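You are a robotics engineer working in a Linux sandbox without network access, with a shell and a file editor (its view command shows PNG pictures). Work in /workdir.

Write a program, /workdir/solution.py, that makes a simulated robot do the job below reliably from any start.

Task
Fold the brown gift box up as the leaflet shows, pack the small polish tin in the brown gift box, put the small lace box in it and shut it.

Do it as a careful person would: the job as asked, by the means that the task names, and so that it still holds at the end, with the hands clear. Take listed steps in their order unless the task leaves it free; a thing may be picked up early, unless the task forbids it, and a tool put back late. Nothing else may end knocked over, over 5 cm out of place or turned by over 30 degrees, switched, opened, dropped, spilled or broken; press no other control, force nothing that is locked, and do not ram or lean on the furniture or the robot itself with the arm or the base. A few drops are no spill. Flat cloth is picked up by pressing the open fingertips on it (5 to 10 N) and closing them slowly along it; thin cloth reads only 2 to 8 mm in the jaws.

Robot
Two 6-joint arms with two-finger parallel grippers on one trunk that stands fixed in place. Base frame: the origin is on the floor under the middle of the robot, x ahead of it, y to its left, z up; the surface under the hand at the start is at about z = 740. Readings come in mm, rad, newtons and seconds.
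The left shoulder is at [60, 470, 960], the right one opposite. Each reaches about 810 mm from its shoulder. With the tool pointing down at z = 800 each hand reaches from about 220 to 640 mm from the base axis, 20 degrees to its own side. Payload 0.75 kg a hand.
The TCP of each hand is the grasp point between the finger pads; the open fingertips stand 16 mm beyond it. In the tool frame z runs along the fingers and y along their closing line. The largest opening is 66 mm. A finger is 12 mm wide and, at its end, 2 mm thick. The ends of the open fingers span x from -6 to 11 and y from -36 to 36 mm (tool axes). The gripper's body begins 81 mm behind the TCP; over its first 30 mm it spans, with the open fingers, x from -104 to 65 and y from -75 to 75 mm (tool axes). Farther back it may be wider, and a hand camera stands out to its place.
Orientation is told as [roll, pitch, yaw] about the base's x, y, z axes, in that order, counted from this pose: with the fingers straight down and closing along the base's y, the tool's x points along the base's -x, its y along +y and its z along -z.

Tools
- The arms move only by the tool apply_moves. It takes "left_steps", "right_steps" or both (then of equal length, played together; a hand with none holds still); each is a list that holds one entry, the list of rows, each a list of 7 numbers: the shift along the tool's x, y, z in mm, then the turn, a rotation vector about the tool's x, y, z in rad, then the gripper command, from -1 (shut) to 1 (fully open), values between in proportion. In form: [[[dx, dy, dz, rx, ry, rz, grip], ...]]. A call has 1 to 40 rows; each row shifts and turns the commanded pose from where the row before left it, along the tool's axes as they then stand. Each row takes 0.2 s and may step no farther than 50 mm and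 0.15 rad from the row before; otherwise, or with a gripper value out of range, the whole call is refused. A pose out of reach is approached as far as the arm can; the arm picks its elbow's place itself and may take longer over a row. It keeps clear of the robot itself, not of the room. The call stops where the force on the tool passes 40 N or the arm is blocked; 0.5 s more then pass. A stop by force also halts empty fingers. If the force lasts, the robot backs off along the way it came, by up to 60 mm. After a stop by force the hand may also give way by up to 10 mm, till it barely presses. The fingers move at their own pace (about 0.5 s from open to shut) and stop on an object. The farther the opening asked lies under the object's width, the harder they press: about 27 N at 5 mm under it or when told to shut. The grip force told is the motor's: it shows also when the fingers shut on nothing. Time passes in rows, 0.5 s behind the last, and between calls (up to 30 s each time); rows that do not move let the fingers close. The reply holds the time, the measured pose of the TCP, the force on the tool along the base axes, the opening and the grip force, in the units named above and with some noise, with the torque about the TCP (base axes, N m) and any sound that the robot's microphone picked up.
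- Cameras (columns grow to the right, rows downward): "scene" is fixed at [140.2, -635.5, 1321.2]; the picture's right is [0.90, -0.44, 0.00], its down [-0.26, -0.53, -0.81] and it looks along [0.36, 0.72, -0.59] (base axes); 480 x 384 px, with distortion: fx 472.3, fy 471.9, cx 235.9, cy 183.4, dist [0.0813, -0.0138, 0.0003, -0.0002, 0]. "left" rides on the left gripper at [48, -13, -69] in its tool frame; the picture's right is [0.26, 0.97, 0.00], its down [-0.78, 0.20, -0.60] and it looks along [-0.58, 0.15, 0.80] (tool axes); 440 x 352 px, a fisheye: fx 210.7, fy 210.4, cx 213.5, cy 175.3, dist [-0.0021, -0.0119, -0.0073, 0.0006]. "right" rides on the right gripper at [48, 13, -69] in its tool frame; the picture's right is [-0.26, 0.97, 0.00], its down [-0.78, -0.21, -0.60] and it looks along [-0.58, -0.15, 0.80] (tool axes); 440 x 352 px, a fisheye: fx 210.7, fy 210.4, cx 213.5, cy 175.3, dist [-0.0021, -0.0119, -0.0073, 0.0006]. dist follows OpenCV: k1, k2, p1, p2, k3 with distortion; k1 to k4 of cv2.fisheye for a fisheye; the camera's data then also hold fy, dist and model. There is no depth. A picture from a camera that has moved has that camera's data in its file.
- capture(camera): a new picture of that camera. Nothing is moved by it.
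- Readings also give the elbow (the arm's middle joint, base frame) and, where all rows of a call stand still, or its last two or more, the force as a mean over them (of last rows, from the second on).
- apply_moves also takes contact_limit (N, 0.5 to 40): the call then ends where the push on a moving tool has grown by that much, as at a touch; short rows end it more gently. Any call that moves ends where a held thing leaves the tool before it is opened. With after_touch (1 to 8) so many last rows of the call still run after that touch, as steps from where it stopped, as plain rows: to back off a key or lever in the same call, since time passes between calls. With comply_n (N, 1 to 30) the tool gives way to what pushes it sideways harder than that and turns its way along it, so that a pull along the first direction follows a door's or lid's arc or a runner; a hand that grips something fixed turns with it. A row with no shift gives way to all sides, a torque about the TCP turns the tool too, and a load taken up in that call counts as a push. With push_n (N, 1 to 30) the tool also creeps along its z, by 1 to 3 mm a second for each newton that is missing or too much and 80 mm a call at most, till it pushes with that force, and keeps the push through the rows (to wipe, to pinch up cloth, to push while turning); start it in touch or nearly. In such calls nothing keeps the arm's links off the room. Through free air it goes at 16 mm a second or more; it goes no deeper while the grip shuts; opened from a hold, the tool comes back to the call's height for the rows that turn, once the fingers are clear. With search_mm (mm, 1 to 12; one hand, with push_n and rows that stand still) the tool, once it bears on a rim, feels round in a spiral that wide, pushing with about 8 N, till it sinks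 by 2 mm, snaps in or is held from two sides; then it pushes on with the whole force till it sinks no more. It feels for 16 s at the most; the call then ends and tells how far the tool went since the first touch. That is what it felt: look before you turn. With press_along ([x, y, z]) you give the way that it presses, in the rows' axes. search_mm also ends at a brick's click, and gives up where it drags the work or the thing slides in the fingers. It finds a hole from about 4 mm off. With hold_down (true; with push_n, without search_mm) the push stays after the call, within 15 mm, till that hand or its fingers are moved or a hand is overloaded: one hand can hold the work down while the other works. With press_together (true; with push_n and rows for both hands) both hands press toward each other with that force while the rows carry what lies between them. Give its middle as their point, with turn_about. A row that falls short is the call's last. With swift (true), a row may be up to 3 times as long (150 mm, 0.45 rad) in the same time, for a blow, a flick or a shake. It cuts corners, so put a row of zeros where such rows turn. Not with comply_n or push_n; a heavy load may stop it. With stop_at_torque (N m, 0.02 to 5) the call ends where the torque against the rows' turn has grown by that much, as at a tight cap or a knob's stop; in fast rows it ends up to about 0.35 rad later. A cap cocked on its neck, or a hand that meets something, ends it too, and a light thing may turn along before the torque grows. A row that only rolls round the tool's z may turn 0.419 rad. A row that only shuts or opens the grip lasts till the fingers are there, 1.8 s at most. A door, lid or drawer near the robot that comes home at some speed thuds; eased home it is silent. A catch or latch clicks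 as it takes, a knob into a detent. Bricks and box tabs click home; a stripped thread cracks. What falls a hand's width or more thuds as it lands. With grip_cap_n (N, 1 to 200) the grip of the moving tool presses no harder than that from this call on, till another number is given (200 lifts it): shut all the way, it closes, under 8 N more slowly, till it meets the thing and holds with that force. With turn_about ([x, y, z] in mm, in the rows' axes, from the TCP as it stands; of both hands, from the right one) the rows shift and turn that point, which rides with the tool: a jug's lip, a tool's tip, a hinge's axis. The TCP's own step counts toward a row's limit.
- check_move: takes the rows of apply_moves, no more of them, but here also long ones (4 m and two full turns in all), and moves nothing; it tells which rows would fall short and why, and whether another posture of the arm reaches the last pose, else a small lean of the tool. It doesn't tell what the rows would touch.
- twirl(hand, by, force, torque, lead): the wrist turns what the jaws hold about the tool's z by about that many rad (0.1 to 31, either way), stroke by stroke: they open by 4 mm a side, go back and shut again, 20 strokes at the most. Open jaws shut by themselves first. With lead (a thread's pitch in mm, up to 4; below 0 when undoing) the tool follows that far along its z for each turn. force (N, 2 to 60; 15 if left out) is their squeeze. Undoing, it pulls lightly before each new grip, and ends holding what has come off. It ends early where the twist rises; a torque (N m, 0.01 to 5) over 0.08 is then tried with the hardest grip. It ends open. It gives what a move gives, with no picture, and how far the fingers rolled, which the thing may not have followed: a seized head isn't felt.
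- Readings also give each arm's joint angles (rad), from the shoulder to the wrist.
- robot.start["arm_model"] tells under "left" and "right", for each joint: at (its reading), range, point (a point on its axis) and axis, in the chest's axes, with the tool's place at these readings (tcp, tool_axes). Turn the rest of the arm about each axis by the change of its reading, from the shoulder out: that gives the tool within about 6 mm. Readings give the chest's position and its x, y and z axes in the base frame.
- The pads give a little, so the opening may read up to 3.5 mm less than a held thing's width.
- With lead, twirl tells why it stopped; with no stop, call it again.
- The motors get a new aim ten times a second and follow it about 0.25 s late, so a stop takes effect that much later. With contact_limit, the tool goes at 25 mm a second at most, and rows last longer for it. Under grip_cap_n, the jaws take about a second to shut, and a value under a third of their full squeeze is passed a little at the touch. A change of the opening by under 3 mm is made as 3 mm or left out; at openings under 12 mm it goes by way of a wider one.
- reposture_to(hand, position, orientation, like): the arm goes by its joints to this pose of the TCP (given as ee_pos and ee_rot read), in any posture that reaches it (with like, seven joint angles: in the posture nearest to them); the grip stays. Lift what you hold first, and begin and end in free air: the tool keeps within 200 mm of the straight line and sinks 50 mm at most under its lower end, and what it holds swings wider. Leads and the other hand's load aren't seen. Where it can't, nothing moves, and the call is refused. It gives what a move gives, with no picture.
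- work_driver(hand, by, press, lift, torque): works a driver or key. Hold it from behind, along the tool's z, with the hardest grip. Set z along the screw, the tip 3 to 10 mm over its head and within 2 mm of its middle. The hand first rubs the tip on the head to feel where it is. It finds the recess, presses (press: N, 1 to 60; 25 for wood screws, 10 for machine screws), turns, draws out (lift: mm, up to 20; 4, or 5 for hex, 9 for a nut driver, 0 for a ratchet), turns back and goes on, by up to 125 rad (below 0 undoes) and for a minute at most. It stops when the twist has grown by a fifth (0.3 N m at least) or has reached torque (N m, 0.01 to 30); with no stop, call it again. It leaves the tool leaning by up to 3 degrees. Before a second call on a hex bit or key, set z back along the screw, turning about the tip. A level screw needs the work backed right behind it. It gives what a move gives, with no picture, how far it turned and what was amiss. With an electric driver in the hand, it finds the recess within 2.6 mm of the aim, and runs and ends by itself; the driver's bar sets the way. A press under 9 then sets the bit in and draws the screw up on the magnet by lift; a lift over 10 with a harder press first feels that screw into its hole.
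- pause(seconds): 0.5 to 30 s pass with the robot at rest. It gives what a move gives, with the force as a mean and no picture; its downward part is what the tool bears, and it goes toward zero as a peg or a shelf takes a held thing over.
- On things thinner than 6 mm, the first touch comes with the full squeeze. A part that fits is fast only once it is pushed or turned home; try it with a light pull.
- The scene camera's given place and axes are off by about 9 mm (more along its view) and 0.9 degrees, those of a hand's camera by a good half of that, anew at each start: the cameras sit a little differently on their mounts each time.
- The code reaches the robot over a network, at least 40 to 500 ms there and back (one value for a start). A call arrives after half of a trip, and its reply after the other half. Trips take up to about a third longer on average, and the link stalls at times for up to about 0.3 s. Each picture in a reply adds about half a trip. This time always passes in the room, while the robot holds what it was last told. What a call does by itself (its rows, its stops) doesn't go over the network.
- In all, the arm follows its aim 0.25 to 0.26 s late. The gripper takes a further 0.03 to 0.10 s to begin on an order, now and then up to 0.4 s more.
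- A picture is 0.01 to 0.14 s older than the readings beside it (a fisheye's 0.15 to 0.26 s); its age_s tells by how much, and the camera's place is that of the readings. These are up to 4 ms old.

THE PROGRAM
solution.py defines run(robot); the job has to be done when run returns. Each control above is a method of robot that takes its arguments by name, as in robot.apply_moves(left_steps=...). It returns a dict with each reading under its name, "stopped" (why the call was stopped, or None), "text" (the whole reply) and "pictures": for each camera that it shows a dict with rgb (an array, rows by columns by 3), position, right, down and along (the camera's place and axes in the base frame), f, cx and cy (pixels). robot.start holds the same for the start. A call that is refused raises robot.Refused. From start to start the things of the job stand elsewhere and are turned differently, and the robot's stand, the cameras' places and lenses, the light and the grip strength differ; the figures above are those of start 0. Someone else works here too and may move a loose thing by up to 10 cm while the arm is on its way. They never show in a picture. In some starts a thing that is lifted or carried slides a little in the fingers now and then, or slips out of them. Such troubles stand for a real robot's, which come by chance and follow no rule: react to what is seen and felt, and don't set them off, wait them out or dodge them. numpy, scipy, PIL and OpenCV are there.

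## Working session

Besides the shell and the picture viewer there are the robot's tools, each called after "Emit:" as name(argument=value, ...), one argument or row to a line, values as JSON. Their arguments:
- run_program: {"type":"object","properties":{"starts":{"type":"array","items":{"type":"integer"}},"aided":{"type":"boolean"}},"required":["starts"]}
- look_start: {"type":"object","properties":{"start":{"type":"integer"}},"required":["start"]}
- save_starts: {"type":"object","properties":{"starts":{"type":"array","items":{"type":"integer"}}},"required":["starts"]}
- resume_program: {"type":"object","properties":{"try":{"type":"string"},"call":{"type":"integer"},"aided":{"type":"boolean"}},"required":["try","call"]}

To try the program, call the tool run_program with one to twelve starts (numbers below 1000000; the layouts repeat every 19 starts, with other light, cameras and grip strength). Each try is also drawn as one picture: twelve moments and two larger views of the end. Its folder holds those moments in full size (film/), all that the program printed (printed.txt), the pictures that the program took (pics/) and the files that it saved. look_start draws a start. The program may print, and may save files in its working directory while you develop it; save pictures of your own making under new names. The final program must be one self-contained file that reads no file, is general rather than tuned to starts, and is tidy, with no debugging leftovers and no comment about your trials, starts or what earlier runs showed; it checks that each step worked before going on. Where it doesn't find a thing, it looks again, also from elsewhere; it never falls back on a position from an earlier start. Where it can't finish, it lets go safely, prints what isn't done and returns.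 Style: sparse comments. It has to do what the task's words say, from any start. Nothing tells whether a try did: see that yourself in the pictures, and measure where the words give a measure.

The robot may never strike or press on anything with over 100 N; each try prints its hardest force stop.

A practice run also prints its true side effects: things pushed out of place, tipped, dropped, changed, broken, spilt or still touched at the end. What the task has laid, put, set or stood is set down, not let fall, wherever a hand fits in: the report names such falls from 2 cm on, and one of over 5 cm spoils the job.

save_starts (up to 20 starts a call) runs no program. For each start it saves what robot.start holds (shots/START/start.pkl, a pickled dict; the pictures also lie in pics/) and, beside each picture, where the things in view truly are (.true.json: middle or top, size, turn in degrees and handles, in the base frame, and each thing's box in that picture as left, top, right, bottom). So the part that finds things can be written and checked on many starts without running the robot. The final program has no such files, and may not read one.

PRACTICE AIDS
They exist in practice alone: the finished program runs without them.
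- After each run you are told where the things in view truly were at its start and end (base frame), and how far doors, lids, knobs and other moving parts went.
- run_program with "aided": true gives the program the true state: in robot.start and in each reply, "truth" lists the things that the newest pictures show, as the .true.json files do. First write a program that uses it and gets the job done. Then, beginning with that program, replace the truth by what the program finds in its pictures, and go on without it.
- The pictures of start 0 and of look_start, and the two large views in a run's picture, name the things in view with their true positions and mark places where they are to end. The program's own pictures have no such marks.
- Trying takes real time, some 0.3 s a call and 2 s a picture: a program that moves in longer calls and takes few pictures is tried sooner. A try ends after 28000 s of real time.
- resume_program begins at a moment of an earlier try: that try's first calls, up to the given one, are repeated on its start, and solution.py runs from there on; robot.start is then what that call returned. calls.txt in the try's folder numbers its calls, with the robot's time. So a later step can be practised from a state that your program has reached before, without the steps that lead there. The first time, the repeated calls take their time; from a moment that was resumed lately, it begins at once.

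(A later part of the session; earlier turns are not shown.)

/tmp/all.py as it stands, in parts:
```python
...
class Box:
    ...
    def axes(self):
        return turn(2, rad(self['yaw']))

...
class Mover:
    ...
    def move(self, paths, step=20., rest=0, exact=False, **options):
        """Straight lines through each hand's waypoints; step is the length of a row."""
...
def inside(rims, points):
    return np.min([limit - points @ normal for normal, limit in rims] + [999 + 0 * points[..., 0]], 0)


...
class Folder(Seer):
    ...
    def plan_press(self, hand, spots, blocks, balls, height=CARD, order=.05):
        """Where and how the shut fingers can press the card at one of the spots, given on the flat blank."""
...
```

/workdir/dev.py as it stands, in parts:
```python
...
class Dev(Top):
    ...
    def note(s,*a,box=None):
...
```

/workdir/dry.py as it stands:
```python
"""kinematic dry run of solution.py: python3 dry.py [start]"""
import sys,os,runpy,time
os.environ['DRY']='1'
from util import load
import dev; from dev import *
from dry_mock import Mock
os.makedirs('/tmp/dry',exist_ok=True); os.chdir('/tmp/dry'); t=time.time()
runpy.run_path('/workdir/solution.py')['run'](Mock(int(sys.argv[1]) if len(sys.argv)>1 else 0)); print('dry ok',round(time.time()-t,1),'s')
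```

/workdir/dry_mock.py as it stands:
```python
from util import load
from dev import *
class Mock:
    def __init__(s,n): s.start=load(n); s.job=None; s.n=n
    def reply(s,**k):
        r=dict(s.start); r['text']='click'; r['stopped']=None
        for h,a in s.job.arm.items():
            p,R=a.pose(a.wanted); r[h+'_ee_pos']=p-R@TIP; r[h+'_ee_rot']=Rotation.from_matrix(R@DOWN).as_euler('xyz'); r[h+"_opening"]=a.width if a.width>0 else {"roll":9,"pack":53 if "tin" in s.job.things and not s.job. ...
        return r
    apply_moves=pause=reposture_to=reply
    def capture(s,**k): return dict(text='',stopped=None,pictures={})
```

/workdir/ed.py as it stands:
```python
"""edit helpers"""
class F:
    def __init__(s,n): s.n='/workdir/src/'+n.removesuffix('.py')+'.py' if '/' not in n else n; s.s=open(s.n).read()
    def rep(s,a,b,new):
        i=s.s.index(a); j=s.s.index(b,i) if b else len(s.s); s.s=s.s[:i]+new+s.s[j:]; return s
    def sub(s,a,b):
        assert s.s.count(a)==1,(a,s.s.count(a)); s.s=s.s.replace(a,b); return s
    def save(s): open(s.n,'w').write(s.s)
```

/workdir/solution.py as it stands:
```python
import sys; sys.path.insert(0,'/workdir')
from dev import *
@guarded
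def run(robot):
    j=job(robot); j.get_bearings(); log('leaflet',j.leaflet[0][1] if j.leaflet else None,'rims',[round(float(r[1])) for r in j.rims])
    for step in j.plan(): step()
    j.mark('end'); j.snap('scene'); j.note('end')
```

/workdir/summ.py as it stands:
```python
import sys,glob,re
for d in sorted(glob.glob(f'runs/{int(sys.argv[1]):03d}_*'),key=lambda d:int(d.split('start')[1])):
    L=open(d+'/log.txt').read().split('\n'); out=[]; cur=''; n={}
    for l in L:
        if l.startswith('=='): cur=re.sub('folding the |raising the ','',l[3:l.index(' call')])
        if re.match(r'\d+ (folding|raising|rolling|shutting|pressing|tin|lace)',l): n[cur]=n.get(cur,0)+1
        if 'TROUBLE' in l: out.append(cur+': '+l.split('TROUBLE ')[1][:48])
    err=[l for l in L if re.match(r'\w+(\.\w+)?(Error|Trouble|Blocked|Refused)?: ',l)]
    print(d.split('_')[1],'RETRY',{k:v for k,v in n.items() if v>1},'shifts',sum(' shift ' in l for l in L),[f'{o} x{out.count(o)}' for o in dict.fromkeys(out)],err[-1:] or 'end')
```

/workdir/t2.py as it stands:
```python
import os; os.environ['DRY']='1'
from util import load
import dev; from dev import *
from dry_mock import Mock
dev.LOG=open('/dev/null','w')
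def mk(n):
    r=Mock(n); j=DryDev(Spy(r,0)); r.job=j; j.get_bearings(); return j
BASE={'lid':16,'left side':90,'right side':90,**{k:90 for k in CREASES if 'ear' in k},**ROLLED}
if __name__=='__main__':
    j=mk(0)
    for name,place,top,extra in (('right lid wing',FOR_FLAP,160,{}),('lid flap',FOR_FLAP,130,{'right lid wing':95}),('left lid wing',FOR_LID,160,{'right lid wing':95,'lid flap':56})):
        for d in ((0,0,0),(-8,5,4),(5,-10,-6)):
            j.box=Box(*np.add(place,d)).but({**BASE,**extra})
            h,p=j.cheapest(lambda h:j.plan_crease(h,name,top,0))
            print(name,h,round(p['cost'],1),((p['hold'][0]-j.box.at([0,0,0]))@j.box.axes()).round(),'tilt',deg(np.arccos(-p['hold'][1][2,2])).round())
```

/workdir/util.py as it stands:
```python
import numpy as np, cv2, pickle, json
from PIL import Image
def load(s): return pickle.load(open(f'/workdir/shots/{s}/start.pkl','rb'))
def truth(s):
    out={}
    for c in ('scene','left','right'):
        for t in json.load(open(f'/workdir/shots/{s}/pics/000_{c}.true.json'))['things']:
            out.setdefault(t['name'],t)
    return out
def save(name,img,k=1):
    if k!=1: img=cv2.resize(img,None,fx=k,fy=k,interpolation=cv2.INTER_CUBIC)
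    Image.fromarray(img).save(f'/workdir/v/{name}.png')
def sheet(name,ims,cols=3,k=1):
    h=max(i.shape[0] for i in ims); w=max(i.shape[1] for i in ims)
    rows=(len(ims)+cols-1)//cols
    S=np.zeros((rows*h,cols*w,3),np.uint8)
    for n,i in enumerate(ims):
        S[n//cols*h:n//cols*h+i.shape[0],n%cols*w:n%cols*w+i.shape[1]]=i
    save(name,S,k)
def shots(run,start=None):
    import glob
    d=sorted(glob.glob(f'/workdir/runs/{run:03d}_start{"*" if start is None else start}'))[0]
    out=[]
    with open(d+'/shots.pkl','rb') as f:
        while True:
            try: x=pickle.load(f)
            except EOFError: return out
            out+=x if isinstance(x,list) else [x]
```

```bash
cd /workdir && python3 - <<'E'
from ed import F
f=F('e_fold')
f.rep("        self.move({hand: to(way[2])}, 5)\n        self.move({hand: to(way[3], force=pushes[0] - UP)}","        self.note('top')  # dev\n        self.move({hand: [to(force=np.zeros(3)), to(way[-1])]}",'''        self.move({hand: to(way[2] - UP, force=-6 * UP)}, 3, rest=2)
        # The card is thin, so the height is taken from where the tip has met the table.
        sunk = self.arm[hand].tip()[0][2] - way[2][2]
        self.note('table', round(sunk, 1))  # dev
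        way = way + np.clip(sunk - .5, -5, 5) * UP
        self.move({hand: [to(way[2], force=-3 * UP), to(way[3], force=pushes[0] - 3 * UP)]}, 3, rest=1)
        self.note('touch', (self.box.axes().T @ (self.arm[hand].tip()[0] - way[3])).round(1))  # dev
        self.move({hand: [to(p, force=push) for p, push in zip(way[4:], pushes[1:])]}, 7)
''')
f.sub("def plan_press(self, hand, spots, blocks, balls, height=CARD, order=.05):","def plan_press(self, hand, spots, blocks, balls, height=CARD, order=.05, edge=8):")
f.sub("spots = spots[inside(self.rims, spots) > 8]","spots = spots[inside(self.rims, spots) > edge]")
f.sub("spots, blocks, swept, order=.05 if parent == 'base' else .15)","spots, blocks, swept, **({} if parent == 'base' else dict(order=.15, edge=50)))")
f.sub("stages = [(wall, 0) for wall in range(0, 81, 8)] + [(47, 33), (47, 14)]","stages = [(wall, 0) for wall in np.linspace(0, 84, 11)] + [(50, 34), (48, 14)]")
f.sub("flat = int(self.box['back wall'] / 8 + .5)","flat = int(self.box['back wall'] / 8.4 + .5)")
f.save()
F('g_job').sub("box['back wall'] > 35,","box['back wall'] > 29,").sub("{'back wall': 47, 'lid': 19}","{'back wall': 39, 'lid': 13}").save()
E
python3 mk.py; for s in 0 1; do python3 dry.py $s 2>&1 | grep -v '^==' | grep 'TIGHT\|TROUBLE\|dry ok\|Error\|Blocked\|back wall\|wing\|shutting\|line\|shift' | sed 's/ click//g' | cut -c1-150; done
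```

```text
16 shift right [435. -20. 135.] 2.3 | 
93 shift left [420.  20. 197.] 0.1 | 
167 shift left [400.  90. 195.] 0.0 | 
174 folding the right lid wing right 2.4 | 
208 shift left [415.  60. 145.] 0.0 | 
215 folding the left lid wing right 1.4 | 
234 raising the back wall left 1.1 | 
277 shutting the box right 3.1 | 
dry ok 15.7 s
16 shift right [435. -20. 135.] 3.7 | 
95 shift left [420.  20. 197.] 0.1 | 
169 shift left [400.  90. 195.] 0.0 | 
176 folding the right lid wing right 2.4 | 
210 shift left [435.  60. 145.] 0.0 | 
217 folding the left lid wing right 2.3 | 
235 raising the back wall left 1.3 | 
278 shutting the box right 3.0 | 
dry ok 16.4 s
```

```bash
cd /workdir
cat > t4.py <<'E'
from util import *
ims=[]
for s in (8,16):
    P=load(s)['pictures']; ims+=[np.asarray(P[c]['rgb']) for c in ('scene','right')]
    T=truth(s); print(s,{k:([round(x) for x in v['centre'][:2]],v.get('yaw')) for k,v in T.items() if 'centre' in v and not k.startswith('brown gift box ')})
sheet('a',ims,4,.8)
E
python3 t4.py; cat study.py | head -50; cat st2.py
```

```text
8 {'brown gift box': ([418, -239], 143.0), 'small polish tin': ([519, 4], -115.0), 'small lace box': ([620, -72], -119.0), 'leaflet': ([550, -515], -138.0)}
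16 {'brown gift box': ([446, -213], 123.0), 'small polish tin': ([449, 9], -134.0), 'small lace box': ([533, 60], -125.0), 'leaflet': ([646, -382], -130.0)}
from t2 import *
EARS=[k for k in CREASES if 'ear' in k]
def steps(j):
    s={}
    yield 'lift',dict(s),j.plan_lift,()
    s['lid']=16
    yield 'ls',dict(s),lambda h:j.plan_crease(h,'left side',165,0),()
    s.update({'left side':90,'left front ear':-15,'left back ear':-15})
    yield 'rs',dict(s),lambda h:j.plan_crease(h,'right side',165,0),()
    s.update({'right side':90,'right front ear':-35,'right back ear':-35})
    for e in ('right front ear','left back ear','left front ear','right back ear'):
        yield short(e),dict(s),j.plan_ear,[[e]]
        s[e]=90
    yield 'fw',dict(s),lambda h:j.plan_crease(h,'front wall',92,0),()
    s.update({'front wall':44,'wall top':3,'inner wall':2})
    yield 'roll',dict(s),j.plan_roll,[(40,-40,0)]
    s.update(ROLLED)
    for n,t,a in (('right lid wing',160,95),('lid flap',130,56),('left lid wing',160,95)):
        yield short(n),dict(s),lambda h:j.plan_crease(h,n,t,0),()
        s[n]=a
    yield 'back',dict(s),j.plan_back,()
    s.update({'back wall':46,'lid':22})
    yield 'shut',dict(s),j.plan_shut,()
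def xy(u,v): return (u+v+302.6)/2**.5,(u-v-302.6)/2**.5
if __name__=='__main__':
    j=mk(8); j.things={}; out={}
    for name,s,planner,opt in steps(j):
        t=time.time(); out[name]={}
        for u,v,yaw in itertools.product((150,200,250,300,350),(72,110,150,190),range(0,360,15)):
            j.box=Box(*xy(u,v),yaw).but(s); room=j.room_for(j.box)
            if room<5: continue
            try: h,p=j.cheapest(planner,*opt); out[name][u,v,yaw]=(h,p['cost'],room)
            except Blocked: pass
        print(name,len(out[name]),round(time.time()-t),flush=True); pickle.dump(out,open('study8.pkl','wb'))
import pickle,collections
o=pickle.load(open('study8.pkl','rb'))
for k,d in o.items():
    best=sorted(d.items(),key=lambda i:i[1][1])
    byyaw=collections.defaultdict(list)
    for (u,v,y),(h,c,r) in d.items(): byyaw[y].append((c,u,v,h[0]))
    print(k,' '.join(f"{y}:{min(l)[0]:.1f}({min(l)[1]},{min(l)[2]}{min(l)[3]})" for y,l in sorted(byyaw.items())))
```

View /workdir/v/a.png

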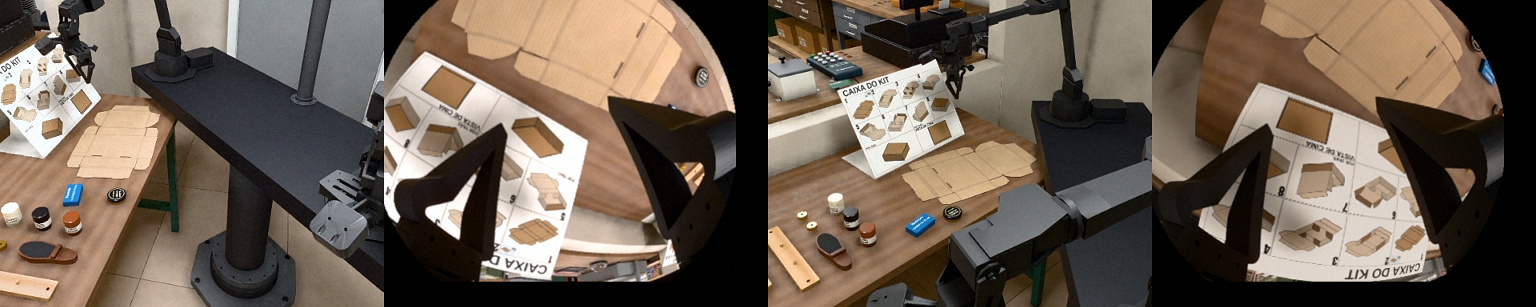

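Emit:
run_program(
  starts=[8,16,45,58,64,72],
  aided=true,
)

```text
start 8: the program ran to its end; ended at 244 s after 56 calls; force stops 0; side effects: none; picture: runs/064_start8/film.png
truly, at the start (base frame, mm): brown gift box middle [418.0, -239.0, 741.0], turned 143.0 degrees; small polish tin middle [519.0, 4.0, 749.0], turned -115.0 degrees; brown gift box inside top [417.0, -241.0, 743.0], turned 143.0 degrees; small lace box middle [620.0, -72.0, 749.0], turned -119.0 degrees; brown gift box left back ear middle [452.0, -378.0, 741.0], turned to 0.0 degrees (shut 90.0, open 0.0); brown gift box left side middle [506.0, -306.0, 741.0], turned to 0.0 degrees (shut 90.0, open 0.0); leaflet middle [550.0, -515.0, 873.0], turned -138.0 degrees; brown gift box back wall middle [363.0, -312.0, 741.0], turned to -0.0 degrees (shut 90.0, open 0.0); brown gift box left lid wing middle [390.0, -442.0, 741.0], turned to 0.0 degrees (shut 90.0, open 0.0); brown gift box left front ear middle [562.0, -232.0, 741.0], turned to -0.0 degrees (shut 90.0, open 0.0); brown gift box lid middle [312.0, -380.0, 741.0], turned to -0.0 degrees (shut 90.0, open 0.0); brown gift box front wall middle [473.0, -167.0, 741.0], turned to -0.0 degrees (shut 90.0, open 0.0); brown gift box wall top middle [489.0, -145.0, 741.0], turned to -0.0 degrees (shut 90.0, open 0.0); brown gift box right back ear middle [275.0, -245.0, 741.0], turned to 0.0 degrees (shut 90.0, open 0.0); brown gift box right side middle [330.0, -172.0, 741.0], turned to 0.0 degrees (shut 90.0, open 0.0); brown gift box inner wall middle [505.0, -123.0, 741.0], turned to -0.0 degrees (shut 90.0, open 0.0)
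truly, at the end (base frame, mm): brown gift box middle [418.0, -239.0, 741.0], turned 143.0 degrees; small polish tin middle [519.0, 4.0, 749.0], turned -115.0 degrees; brown gift box inside top [417.0, -241.0, 743.0], turned 143.0 degrees; small lace box middle [620.0, -72.0, 749.0], turned -119.0 degrees; brown gift box right back ear middle [275.0, -245.0, 741.0], turned to 0.0 degrees (shut 90.0, open 0.0); brown gift box back wall middle [363.0, -312.0, 741.0], turned to -0.0 degrees (shut 90.0, open 0.0); brown gift box right side middle [330.0, -172.0, 741.0], turned to 0.0 degrees (shut 90.0, open 0.0); brown gift box right lid wing middle [230.0, -322.0, 741.0], turned to 0.0 degrees (shut 90.0, open 0.0); brown gift box lid middle [312.0, -380.0, 741.0], turned to -0.0 degrees (shut 90.0, open 0.0); brown gift box front wall middle [473.0, -167.0, 741.0], turned to -0.0 degrees (shut 90.0, open 0.0); brown gift box right front ear middle [386.0, -99.0, 741.0], turned to -0.0 degrees (shut 90.0, open 0.0); brown gift box left back ear middle [452.0, -378.0, 741.0], turned to 0.0 degrees (shut 90.0, open 0.0); brown gift box left side middle [506.0, -306.0, 741.0], turned to 0.0 degrees (shut 90.0, open 0.0); brown gift box wall top middle [489.0, -145.0, 741.0], turned to -0.0 degrees (shut 90.0, open 0.0); brown gift box left lid wing middle [390.0, -442.0, 741.0], turned to 0.0 degrees (shut 90.0, open 0.0); shoe cream jar middle [660.0, 54.0, 766.0], turned -130.0 degrees
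truly, parts that move: brown gift box left back ear turns from 90 (shut) to 0 (open) degrees: 0 at the start, 0 to 0 on the way, 0 at the end; brown gift box left side turns from 90 (shut) to 0 (open) degrees: 0 at the start, 0 to 0 on the way, 0 at the end; brown gift box back wall turns from 90 (shut) to 0 (open) degrees: -0 at the start, -0 to -0 on the way, -0 at the end; brown gift box left lid wing turns from 90 (shut) to 0 (open) degrees: 0 at the start, 0 to 0 on the way, 0 at the end; brown gift box left front ear turns from 90 (shut) to 0 (open) degrees: -0 at the start, -0 to -0 on the way, -0 at the end; brown gift box lid turns from 90 (shut) to 0 (open) degrees: -0 at the start, -0 to -0 on the way, -0 at the end; brown gift box front wall turns from 90 (shut) to 0 (open) degrees: -0 at the start, -0 to -0 on the way, -0 at the end; brown gift box wall top turns from 90 (shut) to 0 (open) degrees: -0 at the start, -0 to -0 on the way, -0 at the end

start 16: the program ran to its end; ended at 100 s after 30 calls; force stops 0; side effects: none; picture: runs/064_start16/film.png
truly, at the start (base frame, mm): brown gift box middle [446.0, -213.0, 741.0], turned 123.0 degrees; small polish tin middle [449.0, 9.0, 749.0], turned -134.0 degrees; brown gift box inside top [445.0, -214.0, 743.0], turned 123.0 degrees; small lace box middle [533.0, 60.0, 749.0], turned -125.0 degrees; brown gift box left back ear middle [432.0, -355.0, 741.0], turned to 0.0 degrees (shut 90.0, open 0.0); leaflet middle [646.0, -382.0, 873.0], turned -130.0 degrees; brown gift box left side middle [507.0, -305.0, 741.0], turned to 0.0 degrees (shut 90.0, open 0.0); brown gift box left lid wing middle [352.0, -395.0, 741.0], turned to 0.0 degrees (shut 90.0, open 0.0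); brown gift box back wall middle [371.0, -263.0, 741.0], turned to -0.0 degrees (shut 90.0, open 0.0); brown gift box left front ear middle [584.0, -254.0, 741.0], turned to -0.0 degrees (shut 90.0, open 0.0); brown gift box lid middle [299.0, -309.0, 741.0], turned to -0.0 degrees (shut 90.0, open 0.0); brown gift box front wall middle [522.0, -163.0, 741.0], turned to -0.0 degrees (shut 90.0, open 0.0); brown gift box wall top middle [545.0, -148.0, 741.0], turned to -0.0 degrees (shut 90.0, open 0.0); brown gift box lid flap middle [231.0, -354.0, 741.0], turned to 0.0 degrees (shut 90.0, open 0.0); brown gift box right back ear middle [310.0, -170.0, 741.0], turned to 0.0 degrees (shut 90.0, open 0.0); brown gift box right side middle [386.0, -120.0, 741.0], turned to 0.0 degrees (shut 90.0, open 0.0)
truly, at the end (base frame, mm): brown gift box middle [446.0, -213.0, 741.0], turned 123.0 degrees; small polish tin middle [449.0, 9.0, 749.0], turned -134.0 degrees; brown gift box inside top [445.0, -214.0, 743.0], turned 123.0 degrees; small lace box middle [533.0, 60.0, 749.0], turned -125.0 degrees; brown gift box right side middle [386.0, -120.0, 741.0], turned to 0.0 degrees (shut 90.0, open 0.0); brown gift box right back ear middle [310.0, -170.0, 741.0], turned to 0.0 degrees (shut 90.0, open 0.0); brown gift box right front ear middle [463.0, -70.0, 741.0], turned to -0.0 degrees (shut 90.0, open 0.0); brown gift box lid flap middle [231.0, -354.0, 741.0], turned to 0.0 degrees (shut 90.0, open 0.0); brown gift box right lid wing middle [242.0, -228.0, 741.0], turned to 0.0 degrees (shut 90.0, open 0.0); brown gift box lid middle [299.0, -309.0, 741.0], turned to -0.0 degrees (shut 90.0, open 0.0); brown gift box back wall middle [371.0, -263.0, 741.0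], turned to -0.0 degrees (shut 90.0, open 0.0); brown gift box front wall middle [522.0, -163.0, 741.0], turned to -0.0 degrees (shut 90.0, open 0.0); brown gift box wall top middle [545.0, -148.0, 741.0], turned to -0.0 degrees (shut 90.0, open 0.0); brown gift box inner wall middle [568.0, -133.0, 741.0], turned to -0.0 degrees (shut 90.0, open 0.0); brown gift box left lid wing middle [352.0, -395.0, 741.0], turned to 0.0 degrees (shut 90.0, open 0.0); brown gift box left side middle [507.0, -305.0, 741.0], turned to 0.0 degrees (shut 90.0, open 0.0)
truly, parts that move: brown gift box left back ear turns from 90 (shut) to 0 (open) degrees: 0 at the start, 0 to 0 on the way, 0 at the end; brown gift box left side turns from 90 (shut) to 0 (open) degrees: 0 at the start, 0 to 0 on the way, 0 at the end; brown gift box left lid wing turns from 90 (shut) to 0 (open) degrees: 0 at the start, 0 to 0 on the way, 0 at the end; brown gift box back wall turns from 90 (shut) to 0 (open) degrees: -0 at the start, -0 to -0 on the way, -0 at the end; brown gift box left front ear turns from 90 (shut) to 0 (open) degrees: -0 at the start, -0 to -0 on the way, -0 at the end; brown gift box lid turns from 90 (shut) to 0 (open) degrees: -0 at the start, -0 to -0 on the way, -0 at the end; brown gift box front wall turns from 90 (shut) to 0 (open) degrees: -0 at the start, -0 to -0 on the way, -0 at the end; brown gift box wall top turns from 90 (shut) to 0 (open) degrees: -0 at the start, -0 to -0 on the way, -0 at the end

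start 45: the program ran to its end; ended at 1280 s after 425 calls; force stops 0; side effects: none; picture: runs/064_start45/film.png
truly, at the start (base frame, mm): brown gift box middle [437.0, 40.0, 741.0], turned -157.0 degrees; small polish tin middle [378.0, 273.0, 749.0], turned -73.0 degrees; brown gift box inside top [438.0, 39.0, 743.0], turned -157.0 degrees; small lace box middle [566.0, 232.0, 749.0], turned -99.0 degrees; brown gift box right back ear middle [370.0, -86.0, 741.0], turned to 0.0 degrees (shut 90.0, open 0.0); brown gift box right side middle [335.0, -3.0, 741.0], turned to 0.0 degrees (shut 90.0, open 0.0); brown gift box back wall middle [472.0, -43.0, 741.0], turned to -0.0 degrees (shut 90.0, open 0.0); brown gift box right lid wing middle [414.0, -164.0, 741.0], turned to 0.0 degrees (shut 90.0, open 0.0); brown gift box right front ear middle [299.0, 82.0, 741.0], turned to -0.0 degrees (shut 90.0, open 0.0); brown gift box lid middle [505.0, -122.0, 741.0], turned to -0.0 degrees (shut 90.0, open 0.0); brown gift box front wall middle [402.0, 124.0, 741.0], turned to -0.0 degrees (shut 90.0, open 0.0); brown gift box inner wall middle [381.0, 174.0, 741.0], turned to -0.0 degrees (shut 90.0, open 0.0); brown gift box wall top middle [391.0, 149.0, 741.0], turned to -0.0 degrees (shut 90.0, open 0.0); brown gift box left back ear middle [574.0, 0.0, 741.0], turned to 0.0 degrees (shut 90.0, open 0.0); brown gift box left side middle [539.0, 83.0, 741.0], turned to 0.0 degrees (shut 90.0, open 0.0); brown gift box lid flap middle [537.0, -197.0, 741.0], turned to 0.0 degrees (shut 90.0, open 0.0)
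truly, at the end (base frame, mm): brown gift box right side middle [331.0, 107.0, 766.0], turned to 89.8 degrees (shut 90.0, open 0.0); brown gift box back wall middle [363.0, 2.0, 766.0], turned to 87.6 degrees (shut 90.0, open 0.0); brown gift box wall top middle [439.0, 109.0, 790.0], turned to 88.3 degrees (shut 90.0, open 0.0); brown gift box lid middle [398.0, 52.0, 786.0], turned to 95.4 degrees (shut 90.0, open 0.0); brown gift box inner wall middle [436.0, 106.0, 766.0], turned to 90.8 degrees (shut 90.0, open 0.0); brown gift box front wall middle [441.0, 112.0, 766.0], turned to 89.4 degrees (shut 90.0, open 0.0); brown gift box left lid wing middle [464.0, 8.0, 768.0], turned to 98.2 degrees (shut 90.0, open 0.0); brown gift box left side middle [473.0, 8.0, 766.0], turned to 89.8 degrees (shut 90.0, open 0.0); shoe cream jar middle [378.0, 455.0, 766.0], turned -85.0 degrees; shoe cream jar middle [463.0, 455.0, 766.0], turned -100.0 degrees; shoe cream jar middle [548.0, 455.0, 766.0], turned -70.0 degrees
truly, parts that move: brown gift box right back ear turns from 90 (shut) to 0 (open) degrees: 0 at the start, -62.6 to 154.6 on the way, 89.5 at the end; brown gift box right side turns from 90 (shut) to 0 (open) degrees: 0 at the start, 0 to 155.8 on the way, 89.8 at the end; brown gift box back wall turns from 90 (shut) to 0 (open) degrees: -0 at the start, -1.8 to 90.6 on the way, 87.6 at the end; brown gift box right lid wing turns from 90 (shut) to 0 (open) degrees: 0 at the start, 0 to 160.9 on the way, 95.9 at the end; brown gift box right front ear turns from 90 (shut) to 0 (open) degrees: -0 at the start, -62.6 to 155.7 on the way, 89.6 at the end; brown gift box lid turns from 90 (shut) to 0 (open) degrees: -0 at the start, -0 to 95.4 on the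 way, 95.4 at the end; brown gift box front wall turns from 90 (shut) to 0 (open) degrees: -0 at the start, -0 to 90.6 on the way, 89.4 at the end; brown gift box inner wall turns from 90 (shut) to 0 (open) degrees: -0 at the start, -0 to 108.5 on the way, 90.8 at the end

start 58: the program ran to its end; ended at 1305 s after 424 calls; force stops 0; side effects: none; picture: runs/064_start58/film.png
truly, at the start (base frame, mm): brown gift box middle [440.0, -14.0, 741.0], turned -165.0 degrees; small polish tin middle [387.0, 274.0, 749.0], turned -74.0 degrees; brown gift box inside top [441.0, -15.0, 743.0], turned -165.0 degrees; small lace box middle [590.0, 243.0, 749.0], turned -89.0 degrees; shoe cream jar middle [428.0, 405.0, 766.0], turned -85.0 degrees; brown gift box right side middle [333.0, -43.0, 741.0], turned to 0.0 degrees (shut 90.0, open 0.0); shoe cream jar middle [513.0, 405.0, 766.0], turned -100.0 degrees; brown gift box inner wall middle [401.0, 126.0, 741.0], turned to 0.0 degrees (shut 90.0, open 0.0); brown gift box right back ear middle [358.0, -130.0, 741.0], turned to 0.0 degrees (shut 90.0, open 0.0); brown gift box right front ear middle [309.0, 46.0, 741.0], turned to -0.0 degrees (shut 90.0, open 0.0); brown gift box wall top middle [409.0, 100.0, 741.0], turned to -0.0 degrees (shut 90.0, open 0.0); brown gift box front wall middle [416.0, 74.0, 741.0], turned to -0.0 degrees (shut 90.0, open 0.0); foot rest middle [453.0, 490.0, 753.0], turned 0.0 degrees; brown gift box back wall middle [464.0, -101.0, 741.0], turned to -0.0 degrees (shut 90.0, open 0.0); brown gift box right lid wing middle [392.0, -213.0, 741.0], turned to 0.0 degrees (shut 90.0, open 0.0); brown gift box left front ear middle [522.0, 105.0, 741.0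], turned to -0.0 degrees (shut 90.0, open 0.0)
truly, at the end (base frame, mm): brown gift box right lid wing middle [358.0, 111.0, 773.0], turned to 98.0 degrees (shut 90.0, open 0.0); brown gift box right side middle [354.0, 119.0, 766.0], turned to 89.5 degrees (shut 90.0, open 0.0); brown gift box lid middle [423.0, 65.0, 791.0], turned to 91.4 degrees (shut 90.0, open 0.0); brown gift box back wall middle [389.0, 14.0, 766.0], turned to 87.3 degrees (shut 90.0, open 0.0); brown gift box wall top middle [462.0, 123.0, 790.0], turned to 89.8 degrees (shut 90.0, open 0.0); brown gift box inner wall middle [460.0, 120.0, 766.0], turned to 89.4 degrees (shut 90.0, open 0.0); brown gift box front wall middle [464.0, 126.0, 766.0], turned to 89.4 degrees (shut 90.0, open 0.0); brown gift box left side middle [499.0, 23.0, 766.0], turned to 90.1 degrees (shut 90.0, open 0.0); shoe cream jar middle [428.0, 405.0, 766.0], turned -85.0 degrees; shoe cream jar middle [513.0, 405.0, 766.0], turned -100.0 degrees; foot rest middle [453.0, 490.0, 753.0], turned 0.0 degrees; shoe cream jar middle [598.0, 405.0, 766.0], turned -70.0 degrees
truly, parts that move: brown gift box right side turns from 90 (shut) to 0 (open) degrees: 0 at the start, 0 to 160.7 on the way, 89.5 at the end; brown gift box inner wall turns from 90 (shut) to 0 (open) degrees: 0 at the start, 0 to 112.1 on the way, 89.4 at the end; brown gift box right back ear turns from 90 (shut) to 0 (open) degrees: 0 at the start, -78.1 to 154.5 on the way, 89.8 at the end; brown gift box right front ear turns from 90 (shut) to 0 (open) degrees: -0 at the start, -78.1 to 155 on the way, 89.6 at the end; brown gift box wall top turns from 90 (shut) to 0 (open) degrees: -0 at the start, -0 to 97.6 on the way, 89.8 at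 the end; brown gift box front wall turns from 90 (shut) to 0 (open) degrees: -0 at the start, -0 to 90.6 on the way, 89.4 at the end; brown gift box back wall turns from 90 (shut) to 0 (open) degrees: -0 at the start, -1.9 to 90.6 on the way, 87.3 at the end; brown gift box right lid wing turns from 90 (shut) to 0 (open) degrees: 0 at the start, 0 to 170 on the way, 98 at the end

start 64: the program ran to its end; ended at 1379 s after 437 calls; force stops 0; side effects: none; picture: runs/064_start64/film.png
truly, at the start (base frame, mm): brown gift box middle [437.0, 40.0, 741.0], turned -157.0 degrees; small polish tin middle [378.0, 273.0, 749.0], turned -73.0 degrees; brown gift box inside top [438.0, 39.0, 743.0], turned -157.0 degrees; small lace box middle [566.0, 232.0, 749.0], turned -99.0 degrees; shoe cream jar middle [463.0, 455.0, 766.0], turned -100.0 degrees; shoe cream jar middle [378.0, 455.0, 766.0], turned -85.0 degrees; shoe cream jar middle [548.0, 455.0, 766.0], turned -70.0 degrees; brown gift box right back ear middle [370.0, -86.0, 741.0], turned to 0.0 degrees (shut 90.0, open 0.0); foot rest middle [403.0, 540.0, 753.0], turned 0.0 degrees; brown gift box right side middle [335.0, -3.0, 741.0], turned to 0.0 degrees (shut 90.0, open 0.0); brown gift box right lid wing middle [414.0, -164.0, 741.0], turned to 0.0 degrees (shut 90.0, open 0.0); thumb nut middle [528.0, 540.0, 747.0], turned 0.0 degrees; brown gift box back wall middle [472.0, -43.0, 741.0], turned to -0.0 degrees (shut 90.0, open 0.0); brown gift box inner wall middle [381.0, 174.0, 741.0], turned to -0.0 degrees (shut 90.0, open 0.0); brown gift box lid middle [505.0, -122.0, 741.0], turned to -0.0 degrees (shut 90.0, open 0.0); brown gift box left front ear middle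 [503.0, 168.0, 741.0], turned to -0.0 degrees (shut 90.0, open 0.0)
truly, at the end (base frame, mm): brown gift box right lid wing middle [338.0, 113.0, 770.0], turned to 95.4 degrees (shut 90.0, open 0.0); brown gift box right side middle [335.0, 120.0, 766.0], turned to 89.5 degrees (shut 90.0, open 0.0); brown gift box back wall middle [365.0, 14.0, 766.0], turned to 87.5 degrees (shut 90.0, open 0.0); brown gift box lid middle [401.0, 63.0, 788.0], turned to 94.3 degrees (shut 90.0, open 0.0); brown gift box wall top middle [443.0, 120.0, 790.0], turned to 88.2 degrees (shut 90.0, open 0.0); brown gift box inner wall middle [440.0, 117.0, 766.0], turned to 90.9 degrees (shut 90.0, open 0.0); brown gift box front wall middle [445.0, 122.0, 766.0], turned to 89.4 degrees (shut 90.0, open 0.0); brown gift box left lid wing middle [467.0, 16.0, 770.0], turned to 92.2 degrees (shut 90.0, open 0.0); brown gift box left side middle [475.0, 17.0, 766.0], turned to 89.5 degrees (shut 90.0, open 0.0); shoe cream jar middle [378.0, 455.0, 766.0], turned -85.0 degrees; shoe cream jar middle [463.0, 455.0, 766.0], turned -100.0 degrees; shoe cream jar middle [548.0, 455.0, 766.0], turned -70.0 degrees; foot rest middle [403.0, 540.0, 753.0], turned 0.0 degrees
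truly, parts that move: brown gift box right back ear turns from 90 (shut) to 0 (open) degrees: 0 at the start, -67.8 to 155 on the way, 89.5 at the end; brown gift box right side turns from 90 (shut) to 0 (open) degrees: 0 at the start, 0 to 157.5 on the way, 89.5 at the end; brown gift box right lid wing turns from 90 (shut) to 0 (open) degrees: 0 at the start, 0 to 160.8 on the way, 95.4 at the end; brown gift box back wall turns from 90 (shut) to 0 (open) degrees: -0 at the start, -2 to 90.6 on the way, 87.5 at the end; brown gift box inner wall turns from 90 (shut) to 0 (open) degrees: -0 at the start, -0 to 111.6 on the way, 90.9 at the end; brown gift box lid turns from 90 (shut) to 0 (open) degrees: -0 at the start, -0.1 to 94.3 on the way, 94.3 at the end; brown gift box left front ear turns from 90 (shut) to 0 (open) degrees: -0 at the start, -27.9 to 153.2 on the way, 89.6 at the end; brown gift box left side turns from 90 (shut) to 0 (open) degrees: 0 at the start, 0 to 146.5 on the way, 89.5 at the end
pack: the lace box is not where it was

start 72: the program ran to its end; ended at 1426 s after 441 calls; force stops 0; side effects: none; picture: runs/064_start72/film.png
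truly, at the start (base frame, mm): brown gift box middle [468.0, 44.0, 741.0], turned 164.0 degrees; small polish tin middle [379.0, 289.0, 749.0], turned -85.0 degrees; brown gift box inside top [468.0, 43.0, 743.0], turned 164.0 degrees; small lace box middle [497.0, 310.0, 749.0], turned -95.0 degrees; brown gift box right back ear middle [337.0, -11.0, 741.0], turned to 0.0 degrees (shut 90.0, open 0.0); shoe cream jar middle [378.0, 455.0, 766.0], turned -85.0 degrees; brown gift box right lid wing middle [322.0, -99.0, 741.0], turned to 0.0 degrees (shut 90.0, open 0.0); brown gift box back wall middle [443.0, -43.0, 741.0], turned to -0.0 degrees (shut 90.0, open 0.0); brown gift box right side middle [362.0, 76.0, 741.0], turned to 0.0 degrees (shut 90.0, open 0.0); brown gift box lid middle [418.0, -125.0, 741.0], turned to -0.0 degrees (shut 90.0, open 0.0); shoe cream jar middle [463.0, 455.0, 766.0], turned -100.0 degrees; brown gift box right front ear middle [388.0, 164.0, 741.0], turned to -0.0 degrees (shut 90.0, open 0.0); brown gift box lid flap middle [396.0, -202.0, 741.0], turned to 0.0 degrees (shut 90.0, open 0.0); brown gift box left back ear middle [549.0, -73.0, 741.0], turned to 0.0 degrees (shut 90.0, open 0.0); shoe cream jar middle [548.0, 455.0, 766.0], turned -70.0 degrees; foot rest middle [403.0, 540.0, 753.0], turned 0.0 degrees
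truly, at the end (base frame, mm): brown gift box middle [419.0, 62.0, 741.0], turned 147.0 degrees; small polish tin middle [385.0, 88.0, 752.0], turned -98.0 degrees; brown gift box inside top [418.0, 60.0, 743.0], turned 147.0 degrees; small lace box middle [445.0, 51.0, 752.0], turned 147.0 degrees; brown gift box lid flap middle [312.0, -101.0, 871.0], turned to 51.2 degrees (shut 90.0, open 0.0); brown gift box lid middle [336.0, -65.0, 810.0], turned to 9.7 degrees (shut 90.0, open 0.0); brown gift box left lid wing middle [406.0, -100.0, 825.0], turned to 103.0 degrees (shut 90.0, open 0.0); brown gift box right lid wing middle [275.0, -13.0, 825.0], turned to 98.0 degrees (shut 90.0, open 0.0); brown gift box right side middle [347.0, 109.0, 766.0], turned to 91.5 degrees (shut 90.0, open 0.0); brown gift box back wall middle [371.0, -11.0, 755.0], turned to 33.2 degrees (shut 90.0, open 0.0); brown gift box wall top middle [454.0, 115.0, 790.0], turned to 89.7 degrees (shut 90.0, open 0.0); brown gift box right back ear middle [336.0, 42.0, 765.0], turned to 91.8 degrees (shut 90.0, open 0.0); brown gift box left back ear middle [434.0, -24.0, 765.0], turned to 88.6 degrees (shut 90.0, open 0.0); brown gift box inner wall middle [452.0, 112.0, 766.0], turned to 89.4 degrees (shut 90.0, open 0.0); brown gift box front wall middle [456.0, 118.0, 766.0], turned to 89.4 degrees (shut 90.0, open 0.0); brown gift box left side middle [491.0, 14.0, 766.0], turned to 90.1 degrees (shut 90.0, open 0.0)
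truly, parts that move: brown gift box right back ear turns from 90 (shut) to 0 (open) degrees: 0 at the start, -72.4 to 155.6 on the way, 91.8 at the end; brown gift box right lid wing turns from 90 (shut) to 0 (open) degrees: 0 at the start, 0 to 164.1 on the way, 98 at the end; brown gift box back wall turns from 90 (shut) to 0 (open) degrees: -0 at the start, -2 to 76.5 on the way, 33.2 at the end; brown gift box right side turns from 90 (shut) to 0 (open) degrees: 0 at the start, 0 to 158.9 on the way, 91.5 at the end; brown gift box lid turns from 90 (shut) to 0 (open) degrees: -0 at the start, -0.3 to 52.5 on the way, 9.7 at the end; brown gift box right front ear turns from 90 (shut) to 0 (open) degrees: -0 at the start, -72.4 to 157.2 on the way, 89.6 at the end; brown gift box lid flap turns from 90 (shut) to 0 (open) degrees: 0 at the start, 0 to 110.4 on the way, 51.2 at the end; brown gift box left back ear turns from 90 (shut) to 0 (open) degrees: 0 at the start, -46.5 to 153.8 on the way, 88.6 at the end
```

```bash
cd /workdir && python3 summ.py 64 2>&1 | head -150
```

```text
start8 RETRY {} shifts 0 [] ['dev.Blocked: neither hand gets there']
start16 RETRY {} shifts 0 [] ['dev.Trouble: the arm fell short']
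start45 RETRY {} shifts 4 [] end
start58 RETRY {} shifts 4 [] end
start64 RETRY {'lid': 2} shifts 4 ['lace box: the lace box is not where it was Le[-2  2  6] Re x1'] end
start72 RETRY {'lid': 2} shifts 4 [] ['dev.Blocked: there is no place on the table where the arms could do it']
```

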